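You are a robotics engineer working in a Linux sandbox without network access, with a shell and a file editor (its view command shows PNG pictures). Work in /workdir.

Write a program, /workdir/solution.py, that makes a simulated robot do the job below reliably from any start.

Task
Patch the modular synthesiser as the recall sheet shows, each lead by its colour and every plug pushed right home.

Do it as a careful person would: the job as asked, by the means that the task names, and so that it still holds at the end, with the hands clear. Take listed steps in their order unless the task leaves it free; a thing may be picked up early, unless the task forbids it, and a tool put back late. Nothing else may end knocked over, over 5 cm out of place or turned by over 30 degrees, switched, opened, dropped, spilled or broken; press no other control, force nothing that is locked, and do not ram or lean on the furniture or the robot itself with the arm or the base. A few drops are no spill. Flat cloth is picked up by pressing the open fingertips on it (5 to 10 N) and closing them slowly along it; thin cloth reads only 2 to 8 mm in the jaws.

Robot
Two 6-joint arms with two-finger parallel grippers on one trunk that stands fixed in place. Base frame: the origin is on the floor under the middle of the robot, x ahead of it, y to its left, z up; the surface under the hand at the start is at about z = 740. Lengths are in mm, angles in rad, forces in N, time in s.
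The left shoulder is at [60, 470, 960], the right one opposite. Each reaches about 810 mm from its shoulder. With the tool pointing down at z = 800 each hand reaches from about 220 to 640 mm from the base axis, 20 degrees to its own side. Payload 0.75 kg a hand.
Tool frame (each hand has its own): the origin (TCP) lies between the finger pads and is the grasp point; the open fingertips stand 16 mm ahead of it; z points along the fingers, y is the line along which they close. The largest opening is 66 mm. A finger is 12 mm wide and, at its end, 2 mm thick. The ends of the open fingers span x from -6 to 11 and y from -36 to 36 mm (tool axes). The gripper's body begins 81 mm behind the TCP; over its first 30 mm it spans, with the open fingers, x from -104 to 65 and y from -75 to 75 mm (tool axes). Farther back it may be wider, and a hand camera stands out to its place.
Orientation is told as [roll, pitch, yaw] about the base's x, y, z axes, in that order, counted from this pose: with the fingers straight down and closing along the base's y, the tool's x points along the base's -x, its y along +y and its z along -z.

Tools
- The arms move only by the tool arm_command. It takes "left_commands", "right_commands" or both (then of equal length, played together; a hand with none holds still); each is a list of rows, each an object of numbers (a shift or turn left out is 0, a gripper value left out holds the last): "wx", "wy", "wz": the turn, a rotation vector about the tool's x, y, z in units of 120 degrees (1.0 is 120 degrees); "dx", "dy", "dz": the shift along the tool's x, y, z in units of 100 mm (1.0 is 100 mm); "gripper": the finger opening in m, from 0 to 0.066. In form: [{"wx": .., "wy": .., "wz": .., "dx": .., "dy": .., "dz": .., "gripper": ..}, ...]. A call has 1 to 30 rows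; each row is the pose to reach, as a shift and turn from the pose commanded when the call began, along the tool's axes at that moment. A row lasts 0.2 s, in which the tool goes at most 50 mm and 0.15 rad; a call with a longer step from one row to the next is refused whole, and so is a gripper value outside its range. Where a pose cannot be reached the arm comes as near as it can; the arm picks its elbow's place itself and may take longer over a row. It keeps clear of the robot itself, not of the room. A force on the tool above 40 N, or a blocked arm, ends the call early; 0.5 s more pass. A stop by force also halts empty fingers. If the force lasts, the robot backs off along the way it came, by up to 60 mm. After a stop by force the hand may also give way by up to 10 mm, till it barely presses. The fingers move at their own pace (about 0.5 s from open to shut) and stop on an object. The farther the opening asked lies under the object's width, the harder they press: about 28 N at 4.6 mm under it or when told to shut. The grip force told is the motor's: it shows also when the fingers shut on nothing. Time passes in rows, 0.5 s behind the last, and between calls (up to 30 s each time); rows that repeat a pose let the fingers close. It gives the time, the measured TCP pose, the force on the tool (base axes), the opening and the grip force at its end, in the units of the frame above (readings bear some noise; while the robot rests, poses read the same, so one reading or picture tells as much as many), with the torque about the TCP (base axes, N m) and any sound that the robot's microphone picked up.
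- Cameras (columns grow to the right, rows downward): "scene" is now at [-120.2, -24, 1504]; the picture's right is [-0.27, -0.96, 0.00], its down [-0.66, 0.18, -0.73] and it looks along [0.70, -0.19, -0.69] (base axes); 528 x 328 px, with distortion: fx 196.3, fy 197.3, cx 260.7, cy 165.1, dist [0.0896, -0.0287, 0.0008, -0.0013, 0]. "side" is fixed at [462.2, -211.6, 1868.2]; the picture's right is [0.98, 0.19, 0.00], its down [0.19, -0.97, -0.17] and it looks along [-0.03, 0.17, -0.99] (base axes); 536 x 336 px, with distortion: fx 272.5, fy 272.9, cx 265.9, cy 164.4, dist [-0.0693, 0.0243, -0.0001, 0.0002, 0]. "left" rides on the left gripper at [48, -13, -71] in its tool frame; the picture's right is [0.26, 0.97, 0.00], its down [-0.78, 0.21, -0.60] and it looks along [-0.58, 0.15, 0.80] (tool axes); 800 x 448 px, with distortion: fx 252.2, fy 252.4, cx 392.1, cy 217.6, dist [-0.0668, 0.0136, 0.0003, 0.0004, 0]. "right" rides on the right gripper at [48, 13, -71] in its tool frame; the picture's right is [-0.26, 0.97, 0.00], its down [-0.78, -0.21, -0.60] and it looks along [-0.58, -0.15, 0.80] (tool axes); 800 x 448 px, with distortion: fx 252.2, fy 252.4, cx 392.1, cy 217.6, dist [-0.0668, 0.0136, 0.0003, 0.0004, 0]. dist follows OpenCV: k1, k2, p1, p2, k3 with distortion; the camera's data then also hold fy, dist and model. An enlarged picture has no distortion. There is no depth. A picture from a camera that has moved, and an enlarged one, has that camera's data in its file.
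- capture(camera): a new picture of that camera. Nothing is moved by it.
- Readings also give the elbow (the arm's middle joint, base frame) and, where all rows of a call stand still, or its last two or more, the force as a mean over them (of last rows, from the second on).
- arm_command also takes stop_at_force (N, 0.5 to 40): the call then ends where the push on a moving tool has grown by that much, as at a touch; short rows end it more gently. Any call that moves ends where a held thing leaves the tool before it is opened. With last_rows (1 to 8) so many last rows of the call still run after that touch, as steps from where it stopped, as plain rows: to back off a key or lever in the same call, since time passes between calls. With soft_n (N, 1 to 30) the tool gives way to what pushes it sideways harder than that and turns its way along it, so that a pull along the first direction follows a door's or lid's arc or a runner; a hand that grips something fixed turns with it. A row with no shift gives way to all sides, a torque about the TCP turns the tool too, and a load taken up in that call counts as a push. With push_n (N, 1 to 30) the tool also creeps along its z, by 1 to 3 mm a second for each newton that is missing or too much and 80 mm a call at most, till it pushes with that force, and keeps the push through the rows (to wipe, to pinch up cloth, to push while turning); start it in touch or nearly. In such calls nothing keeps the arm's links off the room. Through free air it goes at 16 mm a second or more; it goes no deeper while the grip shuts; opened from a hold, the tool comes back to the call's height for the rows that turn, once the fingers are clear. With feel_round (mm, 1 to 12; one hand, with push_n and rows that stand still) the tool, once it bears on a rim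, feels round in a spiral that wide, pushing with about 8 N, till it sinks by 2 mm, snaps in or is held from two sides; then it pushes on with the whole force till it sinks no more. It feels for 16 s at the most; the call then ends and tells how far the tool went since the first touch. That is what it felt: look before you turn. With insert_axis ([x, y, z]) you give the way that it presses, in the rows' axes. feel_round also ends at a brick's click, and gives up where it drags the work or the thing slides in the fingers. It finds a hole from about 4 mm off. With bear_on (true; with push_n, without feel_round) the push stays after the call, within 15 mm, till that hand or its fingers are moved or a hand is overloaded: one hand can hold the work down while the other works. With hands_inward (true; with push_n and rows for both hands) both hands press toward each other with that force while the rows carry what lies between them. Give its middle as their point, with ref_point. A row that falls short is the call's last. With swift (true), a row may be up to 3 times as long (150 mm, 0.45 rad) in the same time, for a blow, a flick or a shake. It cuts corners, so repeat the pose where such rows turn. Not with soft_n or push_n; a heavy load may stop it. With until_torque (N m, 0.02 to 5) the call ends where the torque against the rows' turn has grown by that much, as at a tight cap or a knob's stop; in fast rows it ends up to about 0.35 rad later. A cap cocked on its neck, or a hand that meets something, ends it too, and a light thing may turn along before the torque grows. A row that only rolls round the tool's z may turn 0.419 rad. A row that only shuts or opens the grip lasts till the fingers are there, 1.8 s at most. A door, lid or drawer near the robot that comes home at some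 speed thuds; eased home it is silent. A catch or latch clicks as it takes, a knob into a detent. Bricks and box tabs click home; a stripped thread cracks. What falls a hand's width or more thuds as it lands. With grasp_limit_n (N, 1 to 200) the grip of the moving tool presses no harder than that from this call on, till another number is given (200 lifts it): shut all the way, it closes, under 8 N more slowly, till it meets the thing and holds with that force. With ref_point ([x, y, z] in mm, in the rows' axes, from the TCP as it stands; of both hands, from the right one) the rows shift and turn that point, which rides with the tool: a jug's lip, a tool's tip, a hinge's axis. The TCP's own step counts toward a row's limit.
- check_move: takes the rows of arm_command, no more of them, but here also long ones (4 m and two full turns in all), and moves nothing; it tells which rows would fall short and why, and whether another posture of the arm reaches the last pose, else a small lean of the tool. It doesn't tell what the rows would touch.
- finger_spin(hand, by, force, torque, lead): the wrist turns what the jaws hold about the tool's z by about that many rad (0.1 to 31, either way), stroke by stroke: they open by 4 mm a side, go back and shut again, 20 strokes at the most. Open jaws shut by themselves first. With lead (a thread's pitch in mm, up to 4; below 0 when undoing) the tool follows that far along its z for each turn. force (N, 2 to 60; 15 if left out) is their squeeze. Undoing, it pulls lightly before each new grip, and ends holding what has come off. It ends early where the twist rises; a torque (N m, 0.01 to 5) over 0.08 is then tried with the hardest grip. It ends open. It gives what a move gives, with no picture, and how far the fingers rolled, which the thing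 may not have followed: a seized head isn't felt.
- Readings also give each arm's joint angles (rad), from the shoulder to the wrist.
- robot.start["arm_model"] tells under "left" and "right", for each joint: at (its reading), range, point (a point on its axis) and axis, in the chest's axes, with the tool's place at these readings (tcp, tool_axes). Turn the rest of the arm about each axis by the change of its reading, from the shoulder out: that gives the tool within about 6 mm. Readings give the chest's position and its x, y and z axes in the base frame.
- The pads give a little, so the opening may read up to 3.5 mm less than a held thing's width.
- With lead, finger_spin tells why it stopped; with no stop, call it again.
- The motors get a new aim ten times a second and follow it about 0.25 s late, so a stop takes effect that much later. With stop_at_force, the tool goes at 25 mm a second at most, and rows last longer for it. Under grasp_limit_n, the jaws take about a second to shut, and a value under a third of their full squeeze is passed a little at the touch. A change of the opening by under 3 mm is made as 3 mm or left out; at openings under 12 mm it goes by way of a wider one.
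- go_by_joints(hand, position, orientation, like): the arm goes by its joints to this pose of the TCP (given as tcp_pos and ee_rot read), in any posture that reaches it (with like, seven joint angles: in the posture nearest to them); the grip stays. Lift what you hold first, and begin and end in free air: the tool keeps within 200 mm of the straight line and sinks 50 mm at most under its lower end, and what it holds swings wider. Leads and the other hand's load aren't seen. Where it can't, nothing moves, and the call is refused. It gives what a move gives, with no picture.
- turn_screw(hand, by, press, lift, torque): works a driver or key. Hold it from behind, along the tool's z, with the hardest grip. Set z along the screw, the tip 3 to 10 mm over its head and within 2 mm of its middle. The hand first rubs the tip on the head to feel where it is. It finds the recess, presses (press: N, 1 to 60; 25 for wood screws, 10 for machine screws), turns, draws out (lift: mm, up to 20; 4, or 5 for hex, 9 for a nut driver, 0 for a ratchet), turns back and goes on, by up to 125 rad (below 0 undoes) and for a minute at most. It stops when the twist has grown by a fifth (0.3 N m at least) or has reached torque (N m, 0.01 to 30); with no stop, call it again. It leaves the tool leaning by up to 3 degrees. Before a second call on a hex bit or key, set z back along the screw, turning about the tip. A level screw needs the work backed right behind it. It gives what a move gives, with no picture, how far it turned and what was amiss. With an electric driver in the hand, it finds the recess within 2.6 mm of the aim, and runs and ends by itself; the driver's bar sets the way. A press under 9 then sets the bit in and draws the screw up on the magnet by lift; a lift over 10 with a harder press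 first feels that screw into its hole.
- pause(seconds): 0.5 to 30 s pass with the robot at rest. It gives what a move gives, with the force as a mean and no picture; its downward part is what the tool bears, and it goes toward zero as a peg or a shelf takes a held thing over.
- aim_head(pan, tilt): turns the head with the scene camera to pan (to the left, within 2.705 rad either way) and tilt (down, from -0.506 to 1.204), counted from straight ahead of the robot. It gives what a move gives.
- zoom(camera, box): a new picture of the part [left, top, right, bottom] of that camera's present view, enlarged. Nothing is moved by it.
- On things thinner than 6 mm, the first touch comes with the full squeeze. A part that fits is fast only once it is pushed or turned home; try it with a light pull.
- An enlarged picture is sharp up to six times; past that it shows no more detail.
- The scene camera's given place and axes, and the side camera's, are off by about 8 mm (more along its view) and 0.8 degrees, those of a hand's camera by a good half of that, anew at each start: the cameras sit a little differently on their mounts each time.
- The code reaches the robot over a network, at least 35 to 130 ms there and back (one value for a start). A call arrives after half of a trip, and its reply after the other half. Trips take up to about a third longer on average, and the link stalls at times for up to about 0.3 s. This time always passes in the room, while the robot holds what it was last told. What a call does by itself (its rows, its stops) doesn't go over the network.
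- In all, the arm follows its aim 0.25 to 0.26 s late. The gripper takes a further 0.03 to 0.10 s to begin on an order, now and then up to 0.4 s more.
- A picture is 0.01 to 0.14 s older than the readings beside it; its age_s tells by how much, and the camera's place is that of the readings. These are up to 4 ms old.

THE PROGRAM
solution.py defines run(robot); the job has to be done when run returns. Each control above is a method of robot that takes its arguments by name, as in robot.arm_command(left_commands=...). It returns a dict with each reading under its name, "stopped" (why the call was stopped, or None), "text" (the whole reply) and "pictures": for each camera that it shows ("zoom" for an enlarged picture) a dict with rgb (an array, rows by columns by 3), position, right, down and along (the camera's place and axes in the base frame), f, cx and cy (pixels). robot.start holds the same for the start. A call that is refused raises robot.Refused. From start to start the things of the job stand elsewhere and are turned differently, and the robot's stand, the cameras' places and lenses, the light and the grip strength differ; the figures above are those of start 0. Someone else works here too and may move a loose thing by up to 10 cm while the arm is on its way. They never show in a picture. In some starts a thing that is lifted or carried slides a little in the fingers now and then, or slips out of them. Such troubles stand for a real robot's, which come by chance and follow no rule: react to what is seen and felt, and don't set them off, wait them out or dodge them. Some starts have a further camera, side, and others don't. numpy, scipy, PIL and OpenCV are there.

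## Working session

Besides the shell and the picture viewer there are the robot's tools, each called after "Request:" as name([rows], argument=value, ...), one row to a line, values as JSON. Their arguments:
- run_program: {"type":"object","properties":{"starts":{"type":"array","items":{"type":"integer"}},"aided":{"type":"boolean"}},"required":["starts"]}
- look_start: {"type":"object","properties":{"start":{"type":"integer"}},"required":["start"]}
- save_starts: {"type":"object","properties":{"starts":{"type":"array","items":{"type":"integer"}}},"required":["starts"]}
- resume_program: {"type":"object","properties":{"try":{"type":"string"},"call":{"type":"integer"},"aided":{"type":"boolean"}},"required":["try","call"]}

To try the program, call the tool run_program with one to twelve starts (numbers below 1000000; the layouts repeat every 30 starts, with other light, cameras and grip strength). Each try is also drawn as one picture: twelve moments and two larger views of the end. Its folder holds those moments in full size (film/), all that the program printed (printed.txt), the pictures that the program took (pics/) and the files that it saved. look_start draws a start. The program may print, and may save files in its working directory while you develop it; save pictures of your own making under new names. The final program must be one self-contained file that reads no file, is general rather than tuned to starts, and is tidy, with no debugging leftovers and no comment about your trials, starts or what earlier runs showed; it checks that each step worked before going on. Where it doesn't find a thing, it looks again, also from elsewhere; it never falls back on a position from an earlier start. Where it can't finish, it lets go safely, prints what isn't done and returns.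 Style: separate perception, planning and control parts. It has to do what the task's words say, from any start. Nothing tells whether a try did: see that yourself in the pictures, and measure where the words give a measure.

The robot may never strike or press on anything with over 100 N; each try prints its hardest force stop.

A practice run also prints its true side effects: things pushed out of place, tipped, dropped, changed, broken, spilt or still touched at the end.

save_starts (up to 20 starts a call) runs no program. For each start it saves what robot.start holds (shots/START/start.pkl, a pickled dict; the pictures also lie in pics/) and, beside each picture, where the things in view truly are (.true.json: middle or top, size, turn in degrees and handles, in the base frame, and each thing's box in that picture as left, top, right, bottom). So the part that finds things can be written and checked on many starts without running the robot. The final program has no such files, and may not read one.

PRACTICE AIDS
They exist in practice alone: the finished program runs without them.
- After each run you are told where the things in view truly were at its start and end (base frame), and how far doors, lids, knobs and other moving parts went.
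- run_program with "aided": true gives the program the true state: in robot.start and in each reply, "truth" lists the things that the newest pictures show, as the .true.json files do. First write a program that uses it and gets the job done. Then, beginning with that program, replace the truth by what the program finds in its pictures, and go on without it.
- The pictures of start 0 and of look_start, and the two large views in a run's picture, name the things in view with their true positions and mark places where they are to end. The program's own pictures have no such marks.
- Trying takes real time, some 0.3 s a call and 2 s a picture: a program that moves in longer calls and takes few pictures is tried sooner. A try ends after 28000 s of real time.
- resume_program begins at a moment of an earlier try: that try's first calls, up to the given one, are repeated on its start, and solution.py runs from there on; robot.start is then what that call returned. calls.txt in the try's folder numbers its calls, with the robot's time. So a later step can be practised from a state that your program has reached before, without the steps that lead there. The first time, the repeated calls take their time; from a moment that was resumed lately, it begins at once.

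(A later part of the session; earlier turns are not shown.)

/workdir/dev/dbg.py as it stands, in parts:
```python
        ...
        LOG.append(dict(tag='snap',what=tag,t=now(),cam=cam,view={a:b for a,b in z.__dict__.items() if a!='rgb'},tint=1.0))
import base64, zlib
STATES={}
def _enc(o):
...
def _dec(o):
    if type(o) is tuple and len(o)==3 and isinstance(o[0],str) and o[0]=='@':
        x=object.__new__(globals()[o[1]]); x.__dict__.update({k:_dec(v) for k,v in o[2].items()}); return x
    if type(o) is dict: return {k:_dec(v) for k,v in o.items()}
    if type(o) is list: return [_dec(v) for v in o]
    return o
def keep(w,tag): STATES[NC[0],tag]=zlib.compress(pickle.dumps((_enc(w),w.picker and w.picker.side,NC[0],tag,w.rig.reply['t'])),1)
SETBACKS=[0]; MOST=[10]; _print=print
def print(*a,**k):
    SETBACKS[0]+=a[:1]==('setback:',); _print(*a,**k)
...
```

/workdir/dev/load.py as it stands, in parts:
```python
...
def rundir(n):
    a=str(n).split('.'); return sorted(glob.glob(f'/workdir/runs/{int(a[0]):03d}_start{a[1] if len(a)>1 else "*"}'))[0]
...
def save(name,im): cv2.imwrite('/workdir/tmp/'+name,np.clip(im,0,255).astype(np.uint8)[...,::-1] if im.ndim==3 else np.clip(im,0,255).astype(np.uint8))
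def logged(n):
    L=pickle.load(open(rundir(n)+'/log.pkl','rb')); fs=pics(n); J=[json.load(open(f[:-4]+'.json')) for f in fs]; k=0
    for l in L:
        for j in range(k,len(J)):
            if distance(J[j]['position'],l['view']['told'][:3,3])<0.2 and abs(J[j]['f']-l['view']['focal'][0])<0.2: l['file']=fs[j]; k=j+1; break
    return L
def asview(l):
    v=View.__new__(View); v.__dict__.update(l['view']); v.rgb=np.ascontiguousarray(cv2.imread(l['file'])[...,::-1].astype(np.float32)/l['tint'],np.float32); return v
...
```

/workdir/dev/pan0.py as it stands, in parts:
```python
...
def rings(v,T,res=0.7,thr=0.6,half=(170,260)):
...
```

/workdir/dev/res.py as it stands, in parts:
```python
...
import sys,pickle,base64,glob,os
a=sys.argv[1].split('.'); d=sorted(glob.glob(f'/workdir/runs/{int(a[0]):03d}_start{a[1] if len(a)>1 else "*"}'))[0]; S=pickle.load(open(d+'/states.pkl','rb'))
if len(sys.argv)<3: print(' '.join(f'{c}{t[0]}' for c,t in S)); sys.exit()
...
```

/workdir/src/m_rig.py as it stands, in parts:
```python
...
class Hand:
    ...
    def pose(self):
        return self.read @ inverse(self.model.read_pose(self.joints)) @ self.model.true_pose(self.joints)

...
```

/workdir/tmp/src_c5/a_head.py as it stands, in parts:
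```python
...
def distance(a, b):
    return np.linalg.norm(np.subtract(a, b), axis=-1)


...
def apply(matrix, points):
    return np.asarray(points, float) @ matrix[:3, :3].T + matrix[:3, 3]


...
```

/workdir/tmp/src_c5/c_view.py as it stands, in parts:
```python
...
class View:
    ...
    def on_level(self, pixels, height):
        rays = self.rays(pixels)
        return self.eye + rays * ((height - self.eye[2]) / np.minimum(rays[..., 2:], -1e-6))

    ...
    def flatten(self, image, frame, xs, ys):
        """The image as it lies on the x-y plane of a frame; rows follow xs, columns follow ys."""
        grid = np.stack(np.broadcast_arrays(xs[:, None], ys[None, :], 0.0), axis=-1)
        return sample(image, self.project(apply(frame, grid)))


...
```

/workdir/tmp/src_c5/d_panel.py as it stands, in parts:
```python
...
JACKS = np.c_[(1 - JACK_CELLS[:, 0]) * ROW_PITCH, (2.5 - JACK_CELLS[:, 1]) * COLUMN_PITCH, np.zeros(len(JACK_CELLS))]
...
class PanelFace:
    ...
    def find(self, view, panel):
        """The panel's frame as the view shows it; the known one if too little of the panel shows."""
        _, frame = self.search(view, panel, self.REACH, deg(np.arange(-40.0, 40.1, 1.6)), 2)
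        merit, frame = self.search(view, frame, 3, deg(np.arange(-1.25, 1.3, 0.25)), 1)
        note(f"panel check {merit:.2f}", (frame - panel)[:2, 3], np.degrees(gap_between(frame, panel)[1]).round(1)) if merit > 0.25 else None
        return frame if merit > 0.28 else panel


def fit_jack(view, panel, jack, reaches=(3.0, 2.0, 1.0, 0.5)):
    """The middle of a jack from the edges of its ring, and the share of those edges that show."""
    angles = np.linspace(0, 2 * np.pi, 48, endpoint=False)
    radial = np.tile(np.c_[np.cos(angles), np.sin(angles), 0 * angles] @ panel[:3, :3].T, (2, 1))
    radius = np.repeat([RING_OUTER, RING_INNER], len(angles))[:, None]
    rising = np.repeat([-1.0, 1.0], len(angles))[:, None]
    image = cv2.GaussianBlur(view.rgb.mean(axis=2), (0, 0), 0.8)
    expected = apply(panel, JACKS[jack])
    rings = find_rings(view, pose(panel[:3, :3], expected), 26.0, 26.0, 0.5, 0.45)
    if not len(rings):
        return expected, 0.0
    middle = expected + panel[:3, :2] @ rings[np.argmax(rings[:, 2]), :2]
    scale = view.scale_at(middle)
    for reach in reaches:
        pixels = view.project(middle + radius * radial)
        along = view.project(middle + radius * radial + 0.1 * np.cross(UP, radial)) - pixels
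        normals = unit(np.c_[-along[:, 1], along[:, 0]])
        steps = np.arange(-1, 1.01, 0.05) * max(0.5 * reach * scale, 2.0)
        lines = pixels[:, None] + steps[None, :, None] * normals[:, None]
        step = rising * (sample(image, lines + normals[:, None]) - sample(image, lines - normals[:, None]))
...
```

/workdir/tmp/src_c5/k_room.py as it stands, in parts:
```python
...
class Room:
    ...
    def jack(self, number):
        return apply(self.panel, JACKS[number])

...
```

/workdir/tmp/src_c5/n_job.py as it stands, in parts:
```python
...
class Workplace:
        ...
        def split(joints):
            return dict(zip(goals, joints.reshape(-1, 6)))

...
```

```bash
cd /workdir && cat dev/load.py dev/ed.py dev/sh.py dev/snap.py; ls dev runs | head -120; cat dev/mock.py
```

```text
note=lambda *a:None
import glob, pickle, sys, time, json
for _f in sorted(glob.glob('/workdir/src/*.py')): exec(compile(open(_f).read(),_f,'exec'))
np.set_printoptions(precision=2,suppress=True,linewidth=200)
def start(i): return pickle.load(open(f'/workdir/shots/{i}/start.pkl','rb'))
def rundir(n):
    a=str(n).split('.'); return sorted(glob.glob(f'/workdir/runs/{int(a[0]):03d}_start{a[1] if len(a)>1 else "*"}'))[0]
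def pic(f):
    d=json.load(open(f[:-4]+'.json')); d['rgb']=cv2.imread(f)[...,::-1]; return View(d)
def pics(n,pat='*'): return sorted(glob.glob(rundir(n)+f'/pics/{pat}.png'),key=lambda f:int(f.split('/')[-1].split('_')[0]))
def save(name,im): cv2.imwrite('/workdir/tmp/'+name,np.clip(im,0,255).astype(np.uint8)[...,::-1] if im.ndim==3 else np.clip(im,0,255).astype(np.uint8))
def logged(n):
    L=pickle.load(open(rundir(n)+'/log.pkl','rb')); fs=pics(n); J=[json.load(open(f[:-4]+'.json')) for f in fs]; k=0
    for l in L:
        for j in range(k,len(J)):
            if distance(J[j]['position'],l['view']['told'][:3,3])<0.2 and abs(J[j]['f']-l['view']['focal'][0])<0.2: l['file']=fs[j]; k=j+1; break
    return L
def asview(l):
    v=View.__new__(View); v.__dict__.update(l['view']); v.rgb=np.ascontiguousarray(cv2.imread(l['file'])[...,::-1].astype(np.float32)/l['tint'],np.float32); return v
def drawplug(v,plug,im=None,col=(0,255,0)):
    im=np.clip(v.rgb*1.3,0,255).astype(np.uint8).copy() if im is None else im
    for u in v.project(plug_outline(plug,v.eye)[0]):
        if np.all(np.abs(u)<5000): cv2.circle(im,(int(round(u[0]*8)),int(round(u[1]*8))),10,col,-1,cv2.LINE_AA,3)
    return im
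def unwarp(v,plug,res=8):
    c=plug.at(40.); side=unit(np.cross(plug.axis,c-v.eye)); F=pose(np.c_[side,plug.axis,np.cross(side,plug.axis)],plug.tip)
    return v.flatten(v.rgb,F,np.arange(-10,10,1/res),np.arange(-5,85,1/res))
def _f(f): return '/workdir/'+(f if f.endswith('.py') else f'src/{f}.py')
def sub(f,a,b,n=1):
    f=_f(f); s=open(f).read(); assert s.count(a)>=1,(f,a); open(f,'w').write(s.replace(a,b,n))
def cut(f,a,b,new):
    f=_f(f); s=open(f).read(); i=s.index(a); j=s.index(b,i) if b else len(s); open(f,'w').write(s[:i]+new+s[j:])
import sys; exec(open('/workdir/dev/load.py').read())
sys.path.insert(0,'/workdir'); from dev.mont import mont
ims=[]
for a in sys.argv[3:]:
    r,ns=a.split(':'); L=logged(r)
    for n in ns.split(','):
        l=L[int(n)]; v=asview(l); im=np.clip(np.sqrt(v.rgb/255)*270,0,255).astype(np.uint8).copy()
        if 'plug' in l: drawplug(v,Plug(*l['plug']),im,(255,0,255))
        cv2.putText(im,f"{r}#{n} {l['tag']} {l.get('share',0):.2f}",(5,28),0,0.9,(255,255,0),2); ims.append(im[...,::-1].copy())
mont(ims,'/workdir/tmp/m.png',int(sys.argv[1]),int(sys.argv[2]))
# snapshots: run.start nth-snapshot-list
exec(open("/workdir/dev/load.py").read())
sys.path.insert(0,'/workdir'); from dev.mont import mont
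ims=[]
for a in sys.argv[3:]:
    r,ts=a.split(':'); L=[l for l in logged(r) if l['tag']=='snap']
    for t in ts.split(','):
        cam='side' if t.endswith('s') else 'scene'; t=float(t.rstrip('s')); l=min([l for l in L if l['cam']==cam] or L,key=lambda l:abs(l['t']-t))
        im=cv2.imread(l['file']); im=(np.sqrt(im/255.)*265).clip(0,255).astype(np.uint8) if im.mean()<70 else im
        cv2.putText(im,f"{r} {l['what']} {l['t']:.0f}",(5,20),0,0.6,(0,255,255),2); ims.append(im)
mont(ims,'/workdir/tmp/m.png',int(sys.argv[1]),int(sys.argv[2]))
dev:
an9.py
balls.py
cam.py
colstat.py
dbg.py
desk.py
ed.py
ex10.py
ex11.py
ex12.py
ex13.py
ex14.py
ex15.py
ex16.py
ex17.py
ex18.py
ex19.py
ex2.py
ex20.py
ex21.py
ex22.py
ex3.py
ex4.py
ex5.py
ex6.py
ex7.py
ex8.py
ex9.py
face.py
fitchk.py
kin.py
lg.sh
lm.py
load.py
mk.sh
mock.py
mont.py
overlap.py
pan0.py
presses.py
prof.py
raw.py
recal0.py
rel.py
res.py
resid.py
ring.py
ring2.py
sb.sh
sh.py
snap.py
t1.py
takes.py
uw.py

runs:
003_start0
004_start0
005_start0
006_start0
007_start0
008_start0
009_start0
010_start0
011_start0
012_start0
013_start0
014_start0
015_start0
016_start0
017_start9
018_start30
018_start31
018_start32
018_start33
018_start34
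018_start35
018_start36
018_start37
018_start38
018_start40
019_start4
020_start4
021_start4
022_start0
022_start31
022_start33
022_start35
022_start37
022_start4
023_start31
023_start37
024_start31
024_start37
025_start31
025_start35
025_start37
026_start31
026_start32
026_start33
026_start35
027_start32
028_start31
028_start32
028_start33
028_start35
029_start0
030_start32
031_start32
032_start32
033_start32
034_start41
034_start42
034_start43
034_start44
034_start45
034_start46
035_start43
036_start43
import sys,traceback; exec(open('/workdir/dev/load.py').read())
VERB='v' in sys.argv
note=(lambda *a:print('   ',*a)) if VERB else (lambda *a:None)
snapshot=lambda *a:None
PATCH=dict(yellow=[0,2],white=[1,6],blue=[3,13],green=[4,10],red=[7,9],purple=[11,12])
class Rb:
    start=start(0); Refused=KeyError
class MRig(Rig):
    t=0; n=0
    def play(self,aims,gap=None,**o):
        for h,path in aims.items():
            for a in path: h.aim_at(a)
            h.joints=h.goal if getattr(h,'goal',None) is not None else h.joints; h.read=h.model.read_pose(h.joints)
            if gap is not None: h.gap=gap
        self.t+=0.5+0.2*len(path); self.n+=1
        return True
    def follow(self,paths,*aa,**kk):
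        for h,p in paths.items(): h.goal=p[-1]
        if len(paths)==2 and all(h.held is not None for h in paths) and 'S' in sys.argv:
            (a,pa),(b,pb)=paths.items(); out=[]
            for k in np.linspace(0,len(pa)-1,6).astype(int)[1:]:
                T=a.model.true_pose(pa[k]); A,B=a.plug(pa[k]),b.plug(pb[k]); w=B.at(74.)-A.at(74.); f=unit(T[:3,2]-A.axis*(A.axis@T[:3,2]))
                out.append('(%d,%d|s%d)'%(w@f,w@T[:3,1],345-np.linalg.norm(w)))
            print('   ',a.side,*out,'cable dir %.1f'%(B.axis@unit(-w)))
        return super().follow(paths,*aa,**kk)
    def ease(self,h,target,*a,**k):
        h.goal=h.line_to(target)[-1]; return super().ease(h,target,*a,**k)
    def pause(self,s): pass
    def bear(self,*a): return True
class M(Patcher):
    def __init__(self,seed):
        super().__init__(Rb); self.rig=MRig(Rb); self.hands=list(self.rig.hands.values()); self.r=r=np.random.default_rng(seed); self.trace=[]
        for h in self.hands: h.model.set_errors(r.normal(size=18)*ArmModel.ERROR_SPREAD*0.7)
        self.P=pose(turn_z(deg(r.uniform(-10,10))),[r.uniform(280,495),r.uniform(-135,85),800])
        self.desk={}
        for k,c in enumerate(('blue','yellow','red','green','white','purple')):
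            y=self.P[1,3]+(1 if k<3 else -1)*(240+90*(k%3)); y=np.clip(y,-570,420); a=heading(deg(180+r.uniform(-25,25))); x=r.uniform(400,620)
            self.desk[c]=[Plug(np.array([x,y+d,747.]),a) for d in (-22,22)]
    def calibrate_arms(self): self.room.set_panel(self.P)
    def read_patch(self): self.room.set_sheet(expected_sheet(self.P)); return PATCH
    def survey(self,side,colours,thorough):
        h=self.rig.hands[side]
        for x in (400.,590.): self.go_look(h,np.array([(x+dx,-h.model.sign*y,TABLE_Z) for dx in (-110,0,110) for y in (80,330,580)]),reaches=(380,430))
        return Stock({c:self.desk[c] for c in colours if (c in('blue','yellow','red'))==(side=='left')},[{}])
    def see(self,h,g,d): return g
    def see_still(self,h,g,d):
        a=unit(UP+self.r.normal(size=3)*0.15); return Plug(g.at(45.)-45*a+self.r.normal(size=3)*12,a)
    def check_grip(self,h,*a,**k):
        h.gap=4.9 if by_pin(h.held) else 12.5
    def check_panel(self,h,*a): pass
    def see_jack(self,h,j): return self.room.jack(j)
    def see_standing(self,h,c,m): return Plug(m-PIN_LENGTH*UP,UP)
    def find_hole(self,h,m): self.settle(h,realigned(h.pose,h.held,Plug(m-PIN_LENGTH*UP,UP)))
    def press(self,h,m): self.trace.append(h.side[0].upper()); return True
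    def draw_out(self,h): self.glide(h,shifted(h.pose,(PANEL_Z+OVER_JACK-h.plug().tip[2])*UP))
    def patch_lead(self): self.trace.append(' '+self.lead[0]+':'); super().patch_lead()
    def hand_over(self,*a): super().hand_over(*a); self.trace.append('h')
    def take(self,*a): super().take(*a); self.trace.append('t')
    def recover(self): self.trace.append('!'); super().recover()
if __name__=='__main__':
  for seed in range(int(sys.argv[1]),int(sys.argv[2])):
    m=M(seed); t=time.time()
    try: m.work()
    except Exception: traceback.print_exc(limit=-4)
    print(seed,m.P[:2,3].round(),''.join(m.trace),len(m.room.seated),f'{m.rig.t:.0f}s cpu {time.time()-t:.0f}',flush=True)
```

```bash
cd /workdir && cat > tmp/c1.py <<'E'
exec(open("/workdir/dev/load.py").read())
L=logged('43.72')
for n in range(222,242):
    l=L[n]; print(n,l['tag'],l.get('up'),round(l['t']),l.get('side'))
E
python3 tmp/c1.py; python3 dev/sh.py 2 500 43.72:228,239; grep -n "jack 0\|does not show where" runs/043_start72/printed.txt | tail -12
```

```text
222 see close_in 1102 right
223 see close_in 1106 right
224 check_grip shut_on 1110 right
225 check_grip insert 1114 right
226 check_grip insert 1114 left
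227 check_panel insert 1114 right
228 see_jack insert 1117 right
229 check_panel see_jack 1117 right
230 see_jack insert 1119 right
231 check_panel see_jack 1119 right
232 snap None 1123 None
233 snap None 1123 None
234 check_grip recover 1123 left
235 check_grip recover 1123 right
236 check_grip insert 1127 right
237 check_grip insert 1127 left
238 check_panel insert 1127 right
239 see_jack insert 1130 right
240 check_panel see_jack 1130 right
241 see_jack insert 1132 right
652:    jack 0.00 [0. 0. 0.]
654:    jack 0.00 [0. 0. 0.]
656:setback: OSCILLATOR RAMP does not show where it should
671:    jack 0.35 [ 5.9 -4.6 -9.4]
673:    jack 0.00 [0. 0. 0.]
675:setback: OSCILLATOR RAMP does not show where it should
690:    jack 0.00 [0. 0. 0.]
692:    jack 0.00 [0. 0. 0.]
694:setback: OSCILLATOR RAMP does not show where it should
709:    jack 0.15 [11.7  5.3 -8.3]
711:    jack 0.00 [0. 0. 0.]
713:setback: OSCILLATOR RAMP does not show where it should
```

View /workdir/tmp/m.png

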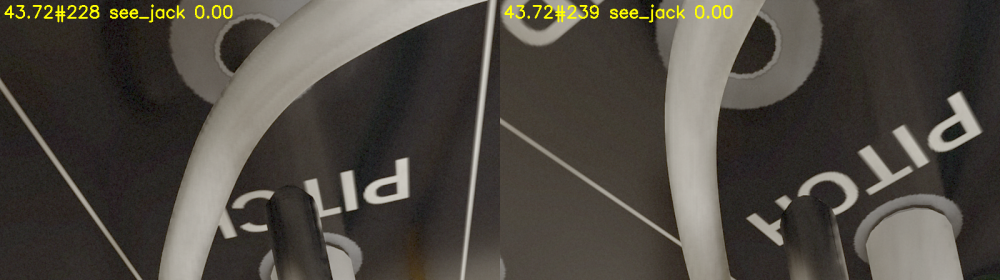

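```bash
cd /workdir && cat > tmp/c2.py <<'E'
exec(open("/workdir/dev/load.py").read())
exec(open("/workdir/dev/dbg.py").read().split("import base64, zlib")[1].split("def keep")[0].replace("STATES={}",""))
import zlib
S=pickle.load(open(rundir('43.72')+'/states.pkl','rb')); k=list(S)[-1]; w=_dec(pickle.loads(zlib.decompress(S[k]))[0])
L=logged('43.72')
src=open('/workdir/src/d_panel.py').read(); src=src[src.index('def fit_jack'):]
src=src.replace('def fit_jack(','def fit2(').replace('''    if not len(rings):
        return expected, 0.0
    middle = expected + panel[:3, :2] @ rings[np.argmax(rings[:, 2]), :2]''','''    middle = expected''')
exec(src)
note=print
for n,l in enumerate(L):
    if l['tag']=='see_jack' and n>150:
        v=asview(l); tip=apply(l['tool'],[0,0,0]); j=int(np.argmin(distance(apply(w.room.panel,JACKS),v.on_level(v.size/2,800))))
        j=7 if n>220 else j
        m,s=fit_jack(v,w.room.panel,j); m2,s2=fit2(v,w.room.panel,j); m3,s3=fit2(v,w.room.panel,j,(6.,4.,3.,2.,1.,.5))
        print(n,j,m-w.room.jack(j),round(s,2),'|',m2-w.room.jack(j),round(s2,2),'|',m3-w.room.jack(j),round(s3,2))
    if l['tag']=='check_panel' and n>226:
        f=w.face.find(asview(l),w.room.panel); print('   ',n,apply(f,JACKS[7])-w.room.jack(7))
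E
python3 tmp/c2.py
```

```text
152 6 [-1.7   0.44  0.42] 0.7 | [-1.76  0.46  0.48] 0.7 | [-1.69  0.44  0.41] 0.7
185 1 [-3.06  1.45 -0.06] 0.66 | [-2.96  1.07 -0.06] 0.66 | [-3.06  1.43 -0.08] 0.66
195 6 [-3.58  1.04  0.9 ] 0.7 | [-3.75  1.07  1.04] 0.76 | [-3.82  1.1   1.09] 0.76
    227 [0. 0. 0.]
228 7 [0. 0. 0.] 0.0 | [ 7.09 -1.07 -7.1 ] 0.09 | [-2.18  0.97 -0.53] 0.39
panel check 0.37 [-2.81  1.45] 0.3
    229 [-2.69  1.43  0.  ]
230 7 [0. 0. 0.] 0.0 | [  9.95  -1.97 -10.21] 0.04 | [-8.89  2.39  5.72] 0.14
panel check 0.39 [-2.82  1.44] 0.3
    231 [-2.7   1.42  0.  ]
    238 [0. 0. 0.]
239 7 [ 5.88 -4.63 -9.42] 0.35 | [-0.23 -0.35  1.09] 0.1 | [ 0.47 -0.77 -3.58] 0.39
panel check 0.40 [-2.81  1.44] 0.3
    240 [-2.69  1.42  0.  ]
241 7 [0. 0. 0.] 0.0 | [-0.92  1.15  0.16] 0.06 | [-3.73  0.    1.4 ] 0.09
panel check 0.39 [-2.81  1.43] 0.5
    242 [-2.56  1.4   0.  ]
    249 [0. 0. 0.]
250 7 [0. 0. 0.] 0.0 | [ 0.55  0.16 -2.78] 0.27 | [ 0.56  0.15 -2.79] 0.26
panel check 0.38 [-2.82  1.44] 0.3
    251 [-2.7   1.42  0.  ]
252 7 [0. 0. 0.] 0.0 | [-0.08 -0.65  0.47] 0.07 | [-1.53 -3.09  0.96] 0.08
panel check 0.40 [-1.83  1.29] 0.3
    253 [-1.71  1.27  0.  ]
    260 [0. 0. 0.]
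261 7 [11.67  5.27 -8.33] 0.15 | [-2.96  0.81  0.51] 0.44 | [-3.    0.8   0.55] 0.44
panel check 0.41 [-2.96  0.46] 0.3
    262 [-2.84  0.44  0.  ]
263 7 [0. 0. 0.] 0.0 | [ 5.36  0.19 -4.31] 0.14 | [ 5.17  0.16 -4.1 ] 0.12
panel check 0.43 [-1.98  0.3 ] 0.5
    264 [-1.74  0.27  0.  ]
```

```bash
cd /workdir && cat runs/0{28,34,43}_*/printed.txt | grep -E "^\s+jack [01]\." | awk '{print $2}' | sort -n | tr '\n' ' '; echo; cat runs/0{28,34,43}_*/printed.txt | grep -E "^\s+jack [01]\.[0-4]" | head -30; cat runs/0{28,34,43}_*/printed.txt | grep -E "^setback" | sed -E 's/(red|green|blue|white|yellow|purple|left|right)/X/g; s/\(.*//; s/\[.*//' | sort | uniq -c | sort -rn
```

```text
0.00 0.00 0.00 0.00 0.00 0.00 0.00 0.00 0.00 0.00 0.00 0.00 0.00 0.00 0.00 0.00 0.00 0.00 0.00 0.00 0.00 0.00 0.00 0.15 0.29 0.35 0.39 0.39 0.41 0.46 0.50 0.53 0.53 0.57 0.58 0.59 0.59 0.60 0.60 0.60 0.60 0.60 0.61 0.61 0.61 0.61 0.61 0.61 0.61 0.62 0.62 0.62 0.62 0.62 0.62 0.64 0.64 0.64 0.64 0.64 0.64 0.64 0.64 0.64 0.64 0.64 0.64 0.64 0.64 0.64 0.65 0.65 0.65 0.65 0.65 0.65 0.65 0.65 0.65 0.65 0.65 0.65 0.65 0.65 0.65 0.65 0.65 0.65 0.66 0.66 0.66 0.66 0.66 0.66 0.66 0.66 0.66 0.66 0.66 0.66 0.66 0.66 0.67 0.67 0.67 0.67 0.67 0.67 0.67 0.67 0.67 0.67 0.67 0.67 0.67 0.68 0.68 0.68 0.68 0.68 0.68 0.68 0.68 0.68 0.68 0.68 0.68 0.68 0.68 0.68 0.68 0.69 0.69 0.69 0.69 0.69 0.69 0.69 0.69 0.70 0.70 0.70 0.70 0.70 0.70 0.70 0.70 0.70 0.71 0.71 0.71 0.71 0.71 0.71 0.71 0.71 0.71 0.72 0.72 0.72 0.72 0.73 0.73 0.73 0.73 0.74 0.74 0.74 0.76 
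    jack 0.39 [-0.4  0.3  1.1]
    jack 0.41 [0.4 0.1 0.4]
    jack 0.00 [0. 0. 0.]
    jack 0.00 [0. 0. 0.]
    jack 0.00 [0. 0. 0.]
    jack 0.00 [0. 0. 0.]
    jack 0.00 [0. 0. 0.]
    jack 0.00 [0. 0. 0.]
    jack 0.00 [0. 0. 0.]
    jack 0.00 [0. 0. 0.]
    jack 0.00 [0. 0. 0.]
    jack 0.00 [0. 0. 0.]
    jack 0.00 [0. 0. 0.]
    jack 0.00 [0. 0. 0.]
    jack 0.46 [ 0.1 -0.1  0.1]
    jack 0.29 [-1.4  0.  -0.3]
    jack 0.00 [0. 0. 0.]
    jack 0.39 [ 1.3 -0.8 -2.3]
    jack 0.00 [0. 0. 0.]
    jack 0.00 [0. 0. 0.]
    jack 0.00 [0. 0. 0.]
    jack 0.00 [0. 0. 0.]
    jack 0.00 [0. 0. 0.]
    jack 0.00 [0. 0. 0.]
    jack 0.35 [ 5.9 -4.6 -9.4]
    jack 0.00 [0. 0. 0.]
    jack 0.00 [0. 0. 0.]
    jack 0.00 [0. 0. 0.]
    jack 0.15 [11.7  5.3 -8.3]
    jack 0.00 [0. 0. 0.]
     45 setback: the X hand got a poor grip on the X plug
     41 setback: no posture was found to pick up the X lead
     40 setback: the X plug was not seen to hang still
     29 setback: the X plug does not show in OSCILLATOR RAMP
     23 setback: the X hand does not hold the X plug
     15 setback: a free move was cut short 
     13 setback: the X plug does not find the hole
     12 setback: the X hand was stopped 
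     10 setback: the X hand can't look at 
      7 setback: the X hand can't reach 
      6 setback: the synthesiser has been shifted
      6 setback: OSCILLATOR RAMP does not show where it should
      5 setback: the X plug can't be pulled out
      4 setback: the X plug is not where the X hand looked for it
      4 setback: the X plug does not show in the X hand
      4 setback: CLOCK HALF does not show where it should
      2 setback: the X plug has slid in the fingers
      1 setback: the X plug does not show in CLOCK HALF
      1 setback: the X plug did not go home
      1 setback: no posture was found to take the X plug
      1 setback: OSCILLATOR PITCH does not show where it should
      1 setback: ENVELOPE OUT does not show where it should
```

```bash
cd /workdir && sed -n 1,140p runs/034_start43/printed.txt | cut -c1-230
```

```text
>prepare None t=0 c=0
  panel [423.    8.3 800. ] -8.996543191538247 0.5998372673662489
>take_stock None left False t=77 c=42
  lying left {'yellow': [[598, 330, 746], [606, 361, 747]], 'blue': [[615, 219, 747], [632, 259, 747]], 'red': [[493, 482, 747], [476, 440, 747]]} {'yellow': 3.0, 'blue': 0.0, 'red': 0.0}
>take_stock None right False t=84 c=46
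  lying right {'white': [[423, -340, 748], [442, -327, 747]], 'green': [[534, -245, 747], [542, -284, 747]], 'purple': [[638, -382, 747], [621, -424, 747]]} {'white': 4.0, 'green': 0.0, 'purple': 0.0}
>patch_lead green t=93 c=51
  plan green [('left', 4), ('left', 10)]
  >pick green right t=93 c=51
    chose at 0.18
    fit#18 0.93 [-0.1 -0.2  3.1] 2.8
    fit#19 0.94 [ 0.1 -0.2 -1. ] 0.8
    fit#20 1.00 [-0.4  0.1 -0.1] 0.2
    down [-0.5 -1.1  0.5] [-3.  -1.4  0.3]
    grip#21 right 1.5 0.93
    holds at 14.8 slant -90.9 [0.1 9. ] 4.8
    grip#22 right 0.3 0.95
    holds at 14.9 slant -90.4 [0.2 8.8] 4.8
  >lift green right t=106 c=63
    chose at 0.46
    chose at 0.20
    chose at 0.21
  plan green [('left', 4), ('left', 10)]
  >hang green right t=120 c=66
    chose at 0.24
  grip#23 right 0.3 0.98
  holds at 14.8 slant -90.2 [0.2 8.9] 4.8
  >take green left t=124 c=68
    chose at 0.20
    fit#24 0.93 [-1.3 -7.9  9.2] 2.6
    fit#25 0.93 [-1.4 -7.3  9.3] 2.2
    fit#26 0.93 [-1.4 -7.7  9.2] 2.4
    swing 0.4
    hangs [ 280.3  -77.7 1046.7] [ 0. -0.  1.]
    chose at 0.05
    fit#27 0.75 [-0.2  0.5  0. ] 1.6
    fit#28 0.81 [ 0.2 -1.5 -0.8] 0.4
    grip#29 left 1.5 0.80
    holds at 48.6 slant 51.6 [0.1 5.3] 12.4
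  plan green [('left', 4), ('left', 10)]
  >insert green left 4 t=138 c=79
    chose at 0.12
    azimuth -88 [ 0.6  0.8  1.4  1.3  0.7 -1.8]
    chose at 0.31
    grip#30 left 0.3 0.83
    holds at 48.9 slant 51.7 [0.1 4.8] 12.2
    grip#31 right 0.3 0.88
    holds at 14.8 slant -90.1 [0.2 8.9] 4.8
    panel check 3.0 best 3.0 rival 3.0 rings 3 [0. 0. 0.]
    jack 0.69 [0.  0.4 1.1]
    grip#34 left 0.3 0.81
    holds at 49.0 slant 51.7 [0.1 4.7] 12.2
    probe [ 0.9 -1.1 -0.4] [-1.1  0.6  3.4]
    probe [ 1.  -1.7 -0.4] [-1.7  0.7  6.1]
    probe [ 1.2 -1.9 -0.5] [-0.7  1.1  6.2]
    probe [-0.9  0.5 -1. ] [-3.4  0.8  0.9]
    probe [-0.  -0.2 -4.2] [-0.2 -1.1  2.3]
    push 8 19.7 [-2.4  1.7  6.5] False
    push 14 18.6 [-2.6  2.1 12.4] False
    push 19 10.3 [-2.3  2.  15.4] False
    push 24 4.7 [-3.6  3.6 21. ] False
    push 29 -1.3 [-3.1  2.5 26. ] True
  plan green [('left', 10)]
  >hand_over green right t=182 c=106
    chose at 0.73
    handover [ 391.4  -23.7 1067.5] [-0.8 -0.3 -0.6]
    grip#35 right 0.3 0.98
    holds at 14.9 slant -90.5 [0.2 9.3] 4.8
    fit#36 0.83 [-0.1  1.6 -0.5] 0.6
    fit#37 0.82 [ 0.1 -0.2  0.9] 0.7
    fit#38 0.81 [0.3 0.2 0.5] 0.4
    grip#39 left 1.5 0.64
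    holds at 48.4 slant 50.5 [0.2 6.1] 12.2
    grip#40 left 0.3 0.73
    holds at 48.5 slant 50.4 [0.1 6. ] 12.2
  plan green [('left', 10)]
  >insert green left 10 t=207 c=121
    chose at 0.15
    azimuth -28 [ 1.2  0.8  1.3 -1.2  0.5  1.6]
    grip#41 left 0.3 0.71
    holds at 48.4 slant 51.1 [0.1 6.1] 12.2
    jack 0.64 [-1.4  0.6  2.3]
    grip#44 left 0.3 0.59
    holds at 48.2 slant 51.1 [0.1 6.4] 12.2
    probe [ 0.5  0.4 -1. ] [0.4 0.5 0.4]
    probe [ 0.8  0.4 -3.1] [ 0.2 -0.2  1.3]
    probe [ 0.9  0.3 -6. ] [ 1.1 -2.6  0.2]
    push 8 17.3 [-2.1  2.1  6.1] False
    push 14 10.0 [-2.1  2.4 10.7] False
    push 19 8.8 [-2.5  3.  16.1] False
    push 24 -1.8 [-2.3  3.8 20.1] True
>take_stock green right False t=246 c=146
  lying right {'purple': [[637, -382, 747], [620, -424, 747]]} {'purple': 0.0}
>take_stock green left True t=251 c=150
  lying left {'yellow': [[605, 330, 747], [607, 361, 746]], 'red': [[493, 482, 747], [475, 441, 747]], 'blue': [[633, 259, 747], [616, 219, 747]]} {'yellow': 3.0, 'red': 0.0, 'blue': 0.0}
>take_stock green right True t=274 c=163
  lying right {'purple': [[638, -382, 747], [620, -424, 747]], 'white': [[581, 44, 747]]} {'purple': 0.0, 'white': 0.0}
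>patch_lead white t=296 c=176
  plan white [('left', 1), ('left', 6)]
  >pick white right t=296 c=176
    chose at inf
setback: no posture was found to pick up the white lead
  >recover white t=296 c=180
>take_stock white left False t=304 c=187
  lying left {'yellow': [[598, 330, 747], [606, 361, 746]], 'red': [[493, 482, 747], [475, 441, 747]], 'blue': [[632, 259, 747], [616, 220, 747]]} {'yellow': 0.0, 'red': 0.0, 'blue': 0.0}
>take_stock white right False t=310 c=191
  lying right {'purple': [[638, -382, 747], [620, -424, 747]]} {'purple': 0.0}
>take_stock white left True t=318 c=196
  lying left {'yellow': [[599, 330, 746], [606, 361, 747]], 'red': [[493, 482, 747], [475, 441, 748]], 'blue': [[633, 259, 747], [616, 219, 747]]} {'yellow': 3.0, 'red': 0.0, 'blue': 0.0}
>take_stock white right True t=340 c=209
  lying right {'purple': [[638, -382, 747], [620, -423, 747]]} {'purple': 0.0}
>patch_lead red t=362 c=222
  plan red [('right', 7), ('right', 9)]
  >pick red left t=367 c=223
    chose at 0.01
    fit#81 0.97 [0.5 0.1 0.8] 1.9
    fit#82 0.93 [-0.1 -0.5 -0.7] 0.2
    fit#83 0.97 [0.1 0.1 0.1] 0.4
    down [0.7 0.4 0.8] [ 0.2 -1.9  0.7]
    grip#84 left 1.5 0.89
    holds at 13.9 slant -90.3 [0.3 9.3] 4.8
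    grip#85 left 0.3 0.92
    holds at 14.0 slant -89.9 [0.2 9.2] 4.8
  >lift red left t=378 c=234
    chose at 0.45
    chose at 0.11
    chose at 0.16
  plan red [('right', 7), ('right', 9)]
  >hang red left t=391 c=237
    chose at 0.21
  grip#86 left 0.3 0.98
  holds at 14.0 slant -89.8 [0.3 9.4] 4.8
  >take red right t=396 c=239
    chose at 0.22
    fit#87 0.97 [ 8.  -1.5 -0.8] 3.2
    fit#88 0.98 [ 8.6 -1.6 -1.1] 3.3
    fit#89 0.97 [ 8.6 -1.6 -1.1] 3.3
    swing 0.4
    hangs [ 287.8   74.8 1027.1] [-0.1  0.   1. ]
    chose at 0.09
```

```bash
cd /workdir && python3 - <<'E'
exec(open("/workdir/dev/load.py").read())
L=logged('34.43')
v=asview(L[16]); im=np.clip(np.sqrt(v.rgb/255)*270,0,255).astype(np.uint8)
fr=pose(place=[520,-330,744.]); fl=v.flatten(v.rgb,fr,np.arange(200,-170,-0.5),np.arange(170,-170,-0.5))
v2=asview(L[17]); fl2=v2.flatten(v2.rgb,fr,np.arange(200,-170,-0.5),np.arange(170,-170,-0.5))
save('m.png',np.sqrt(np.hstack([fl,fl2])/255)*270)
E
```

```text
(no output)
```

View /workdir/tmp/m.png

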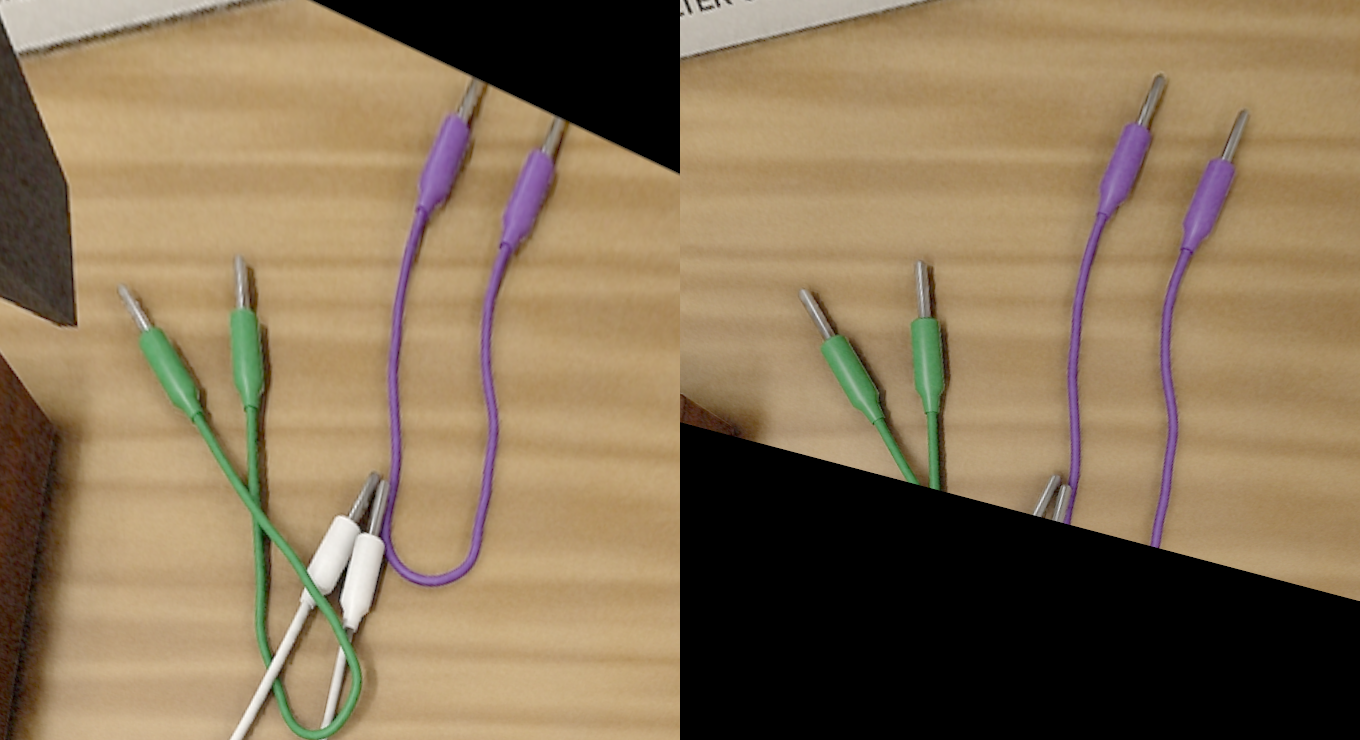

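```bash
cd /workdir && for d in runs/028_* runs/034_* runs/043_*; do echo $d $(tail -1 $d/printed.txt) $(wc -l < $d/calls.txt) $(stat -c %y $d/printed.txt | cut -c6-19); done; sed -n 1,40p runs/035_start43/printed.txt | cut -c1-200; grep -n "green" runs/036_start43/printed.txt | head
```

```text
runs/028_start31 seated 4 t 874.1 591 12-30 21:46:52
runs/028_start32 seated 12 t 1331.6 850 12-30 22:01:25
runs/028_start33 seated 4 t 378.1 236 12-30 21:35:31
runs/028_start35 seated 12 t 1181.0 735 12-30 21:56:39
runs/034_start41 seated 12 t 1287.6 790 12-30 23:05:36
runs/034_start42 seated 7 t 5726.3 4438 12-31 00:48:42
runs/034_start43 seated 10 t 1884.5 1396 12-30 23:14:22
runs/034_start44 seated 12 t 1147.3 757 12-30 23:00:41
runs/034_start45 seated 10 t 2040.0 1299 12-30 23:22:53
runs/034_start46 seated 12 t 1074.3 648 12-30 22:57:02
runs/043_start58 seated 2 t 814.7 real 1110 553 12-31 02:03:28
runs/043_start68 seated 8 t 1253.8 real 1952 802 12-31 02:17:31
runs/043_start69 seated 12 t 1614.2 real 2754 1029 12-31 02:30:53
runs/043_start72 seated 6 t 1162.3 real 1940 783 12-31 02:17:18
Traceback (most recent call last):
  File "solution.py", line 215, in run
    r = robot.aim_head(pan=0.0, tilt=0.6)
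Refused: no such method
```

```bash
cd /workdir && python3 dev/sh.py 3 460 34.43:18,23,24,32,42,47 2>&1 | tail -3
```

```text
(no output)
```

View /workdir/tmp/m.png

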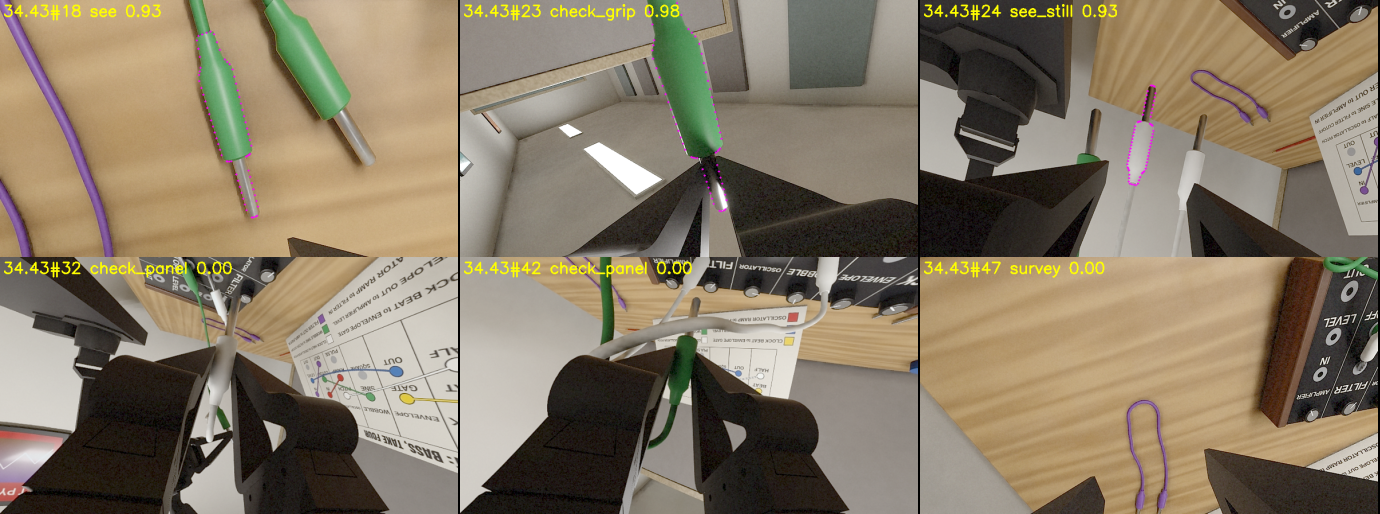

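```bash
cd /workdir && cat dev/takes.py; grep -h HEARD runs/0{28,34,43}_*/printed.txt | sed -E 's/.*heard//' | cut -c1-60 | sort | uniq -c | sort -rn | head; grep -n -B3 -A3 "pop" runs/034_start4[1346]/printed.txt runs/028_start3[25]/printed.txt | cut -c1-160 | head -40
```

```text
exec(open("dev/load.py").read())
import os
for d in sorted(sum([glob.glob(f'runs/{a}*') for a in sys.argv[1:]],[])):
    if not os.path.exists(d+'/log.pkl'): continue
    L=pickle.load(open(d+'/log.pkl','rb'))
    for n,l in enumerate(L):
        if l['tag']=='see_still' and L[n+1]['tag']=='see':
            k=n+1
            while L[k+1]['tag']=='see': k+=1
            a,b=L[k-1],L[k]
            if 'plug' not in b or b['up']!='close_in' or a['up']!='close_in': continue
            pa,pb=Plug(*a['plug']),Plug(*b['plug']); T=b['tool']; f=unit(T[:3,2]*[1,1,0]); d3=pb.at(45.)-pa.at(45.)
            h=[x for x in L[:n] if x['tag']=='check_grip' and 'plug' in x][-1]; ph=Plug(*h['plug']); e=ph.at(74.)-pa.at(74.)
            print(d[5:],k,b['colour'][:3],b['side'][0],f'push {d3@f:5.1f} side {np.cross(f,d3)[2]:5.1f} lean {np.degrees(pa.axis@f):5.1f} toolpitch {np.degrees(np.arcsin(-T[2,2])):.0f} heldaxis {ph.axis@f:5.2f} {ph.axis[2]:5.2f} top ahead {e@f:5.0f}')
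      9 : thud
      4 : pop
      2 : thud, thud
```

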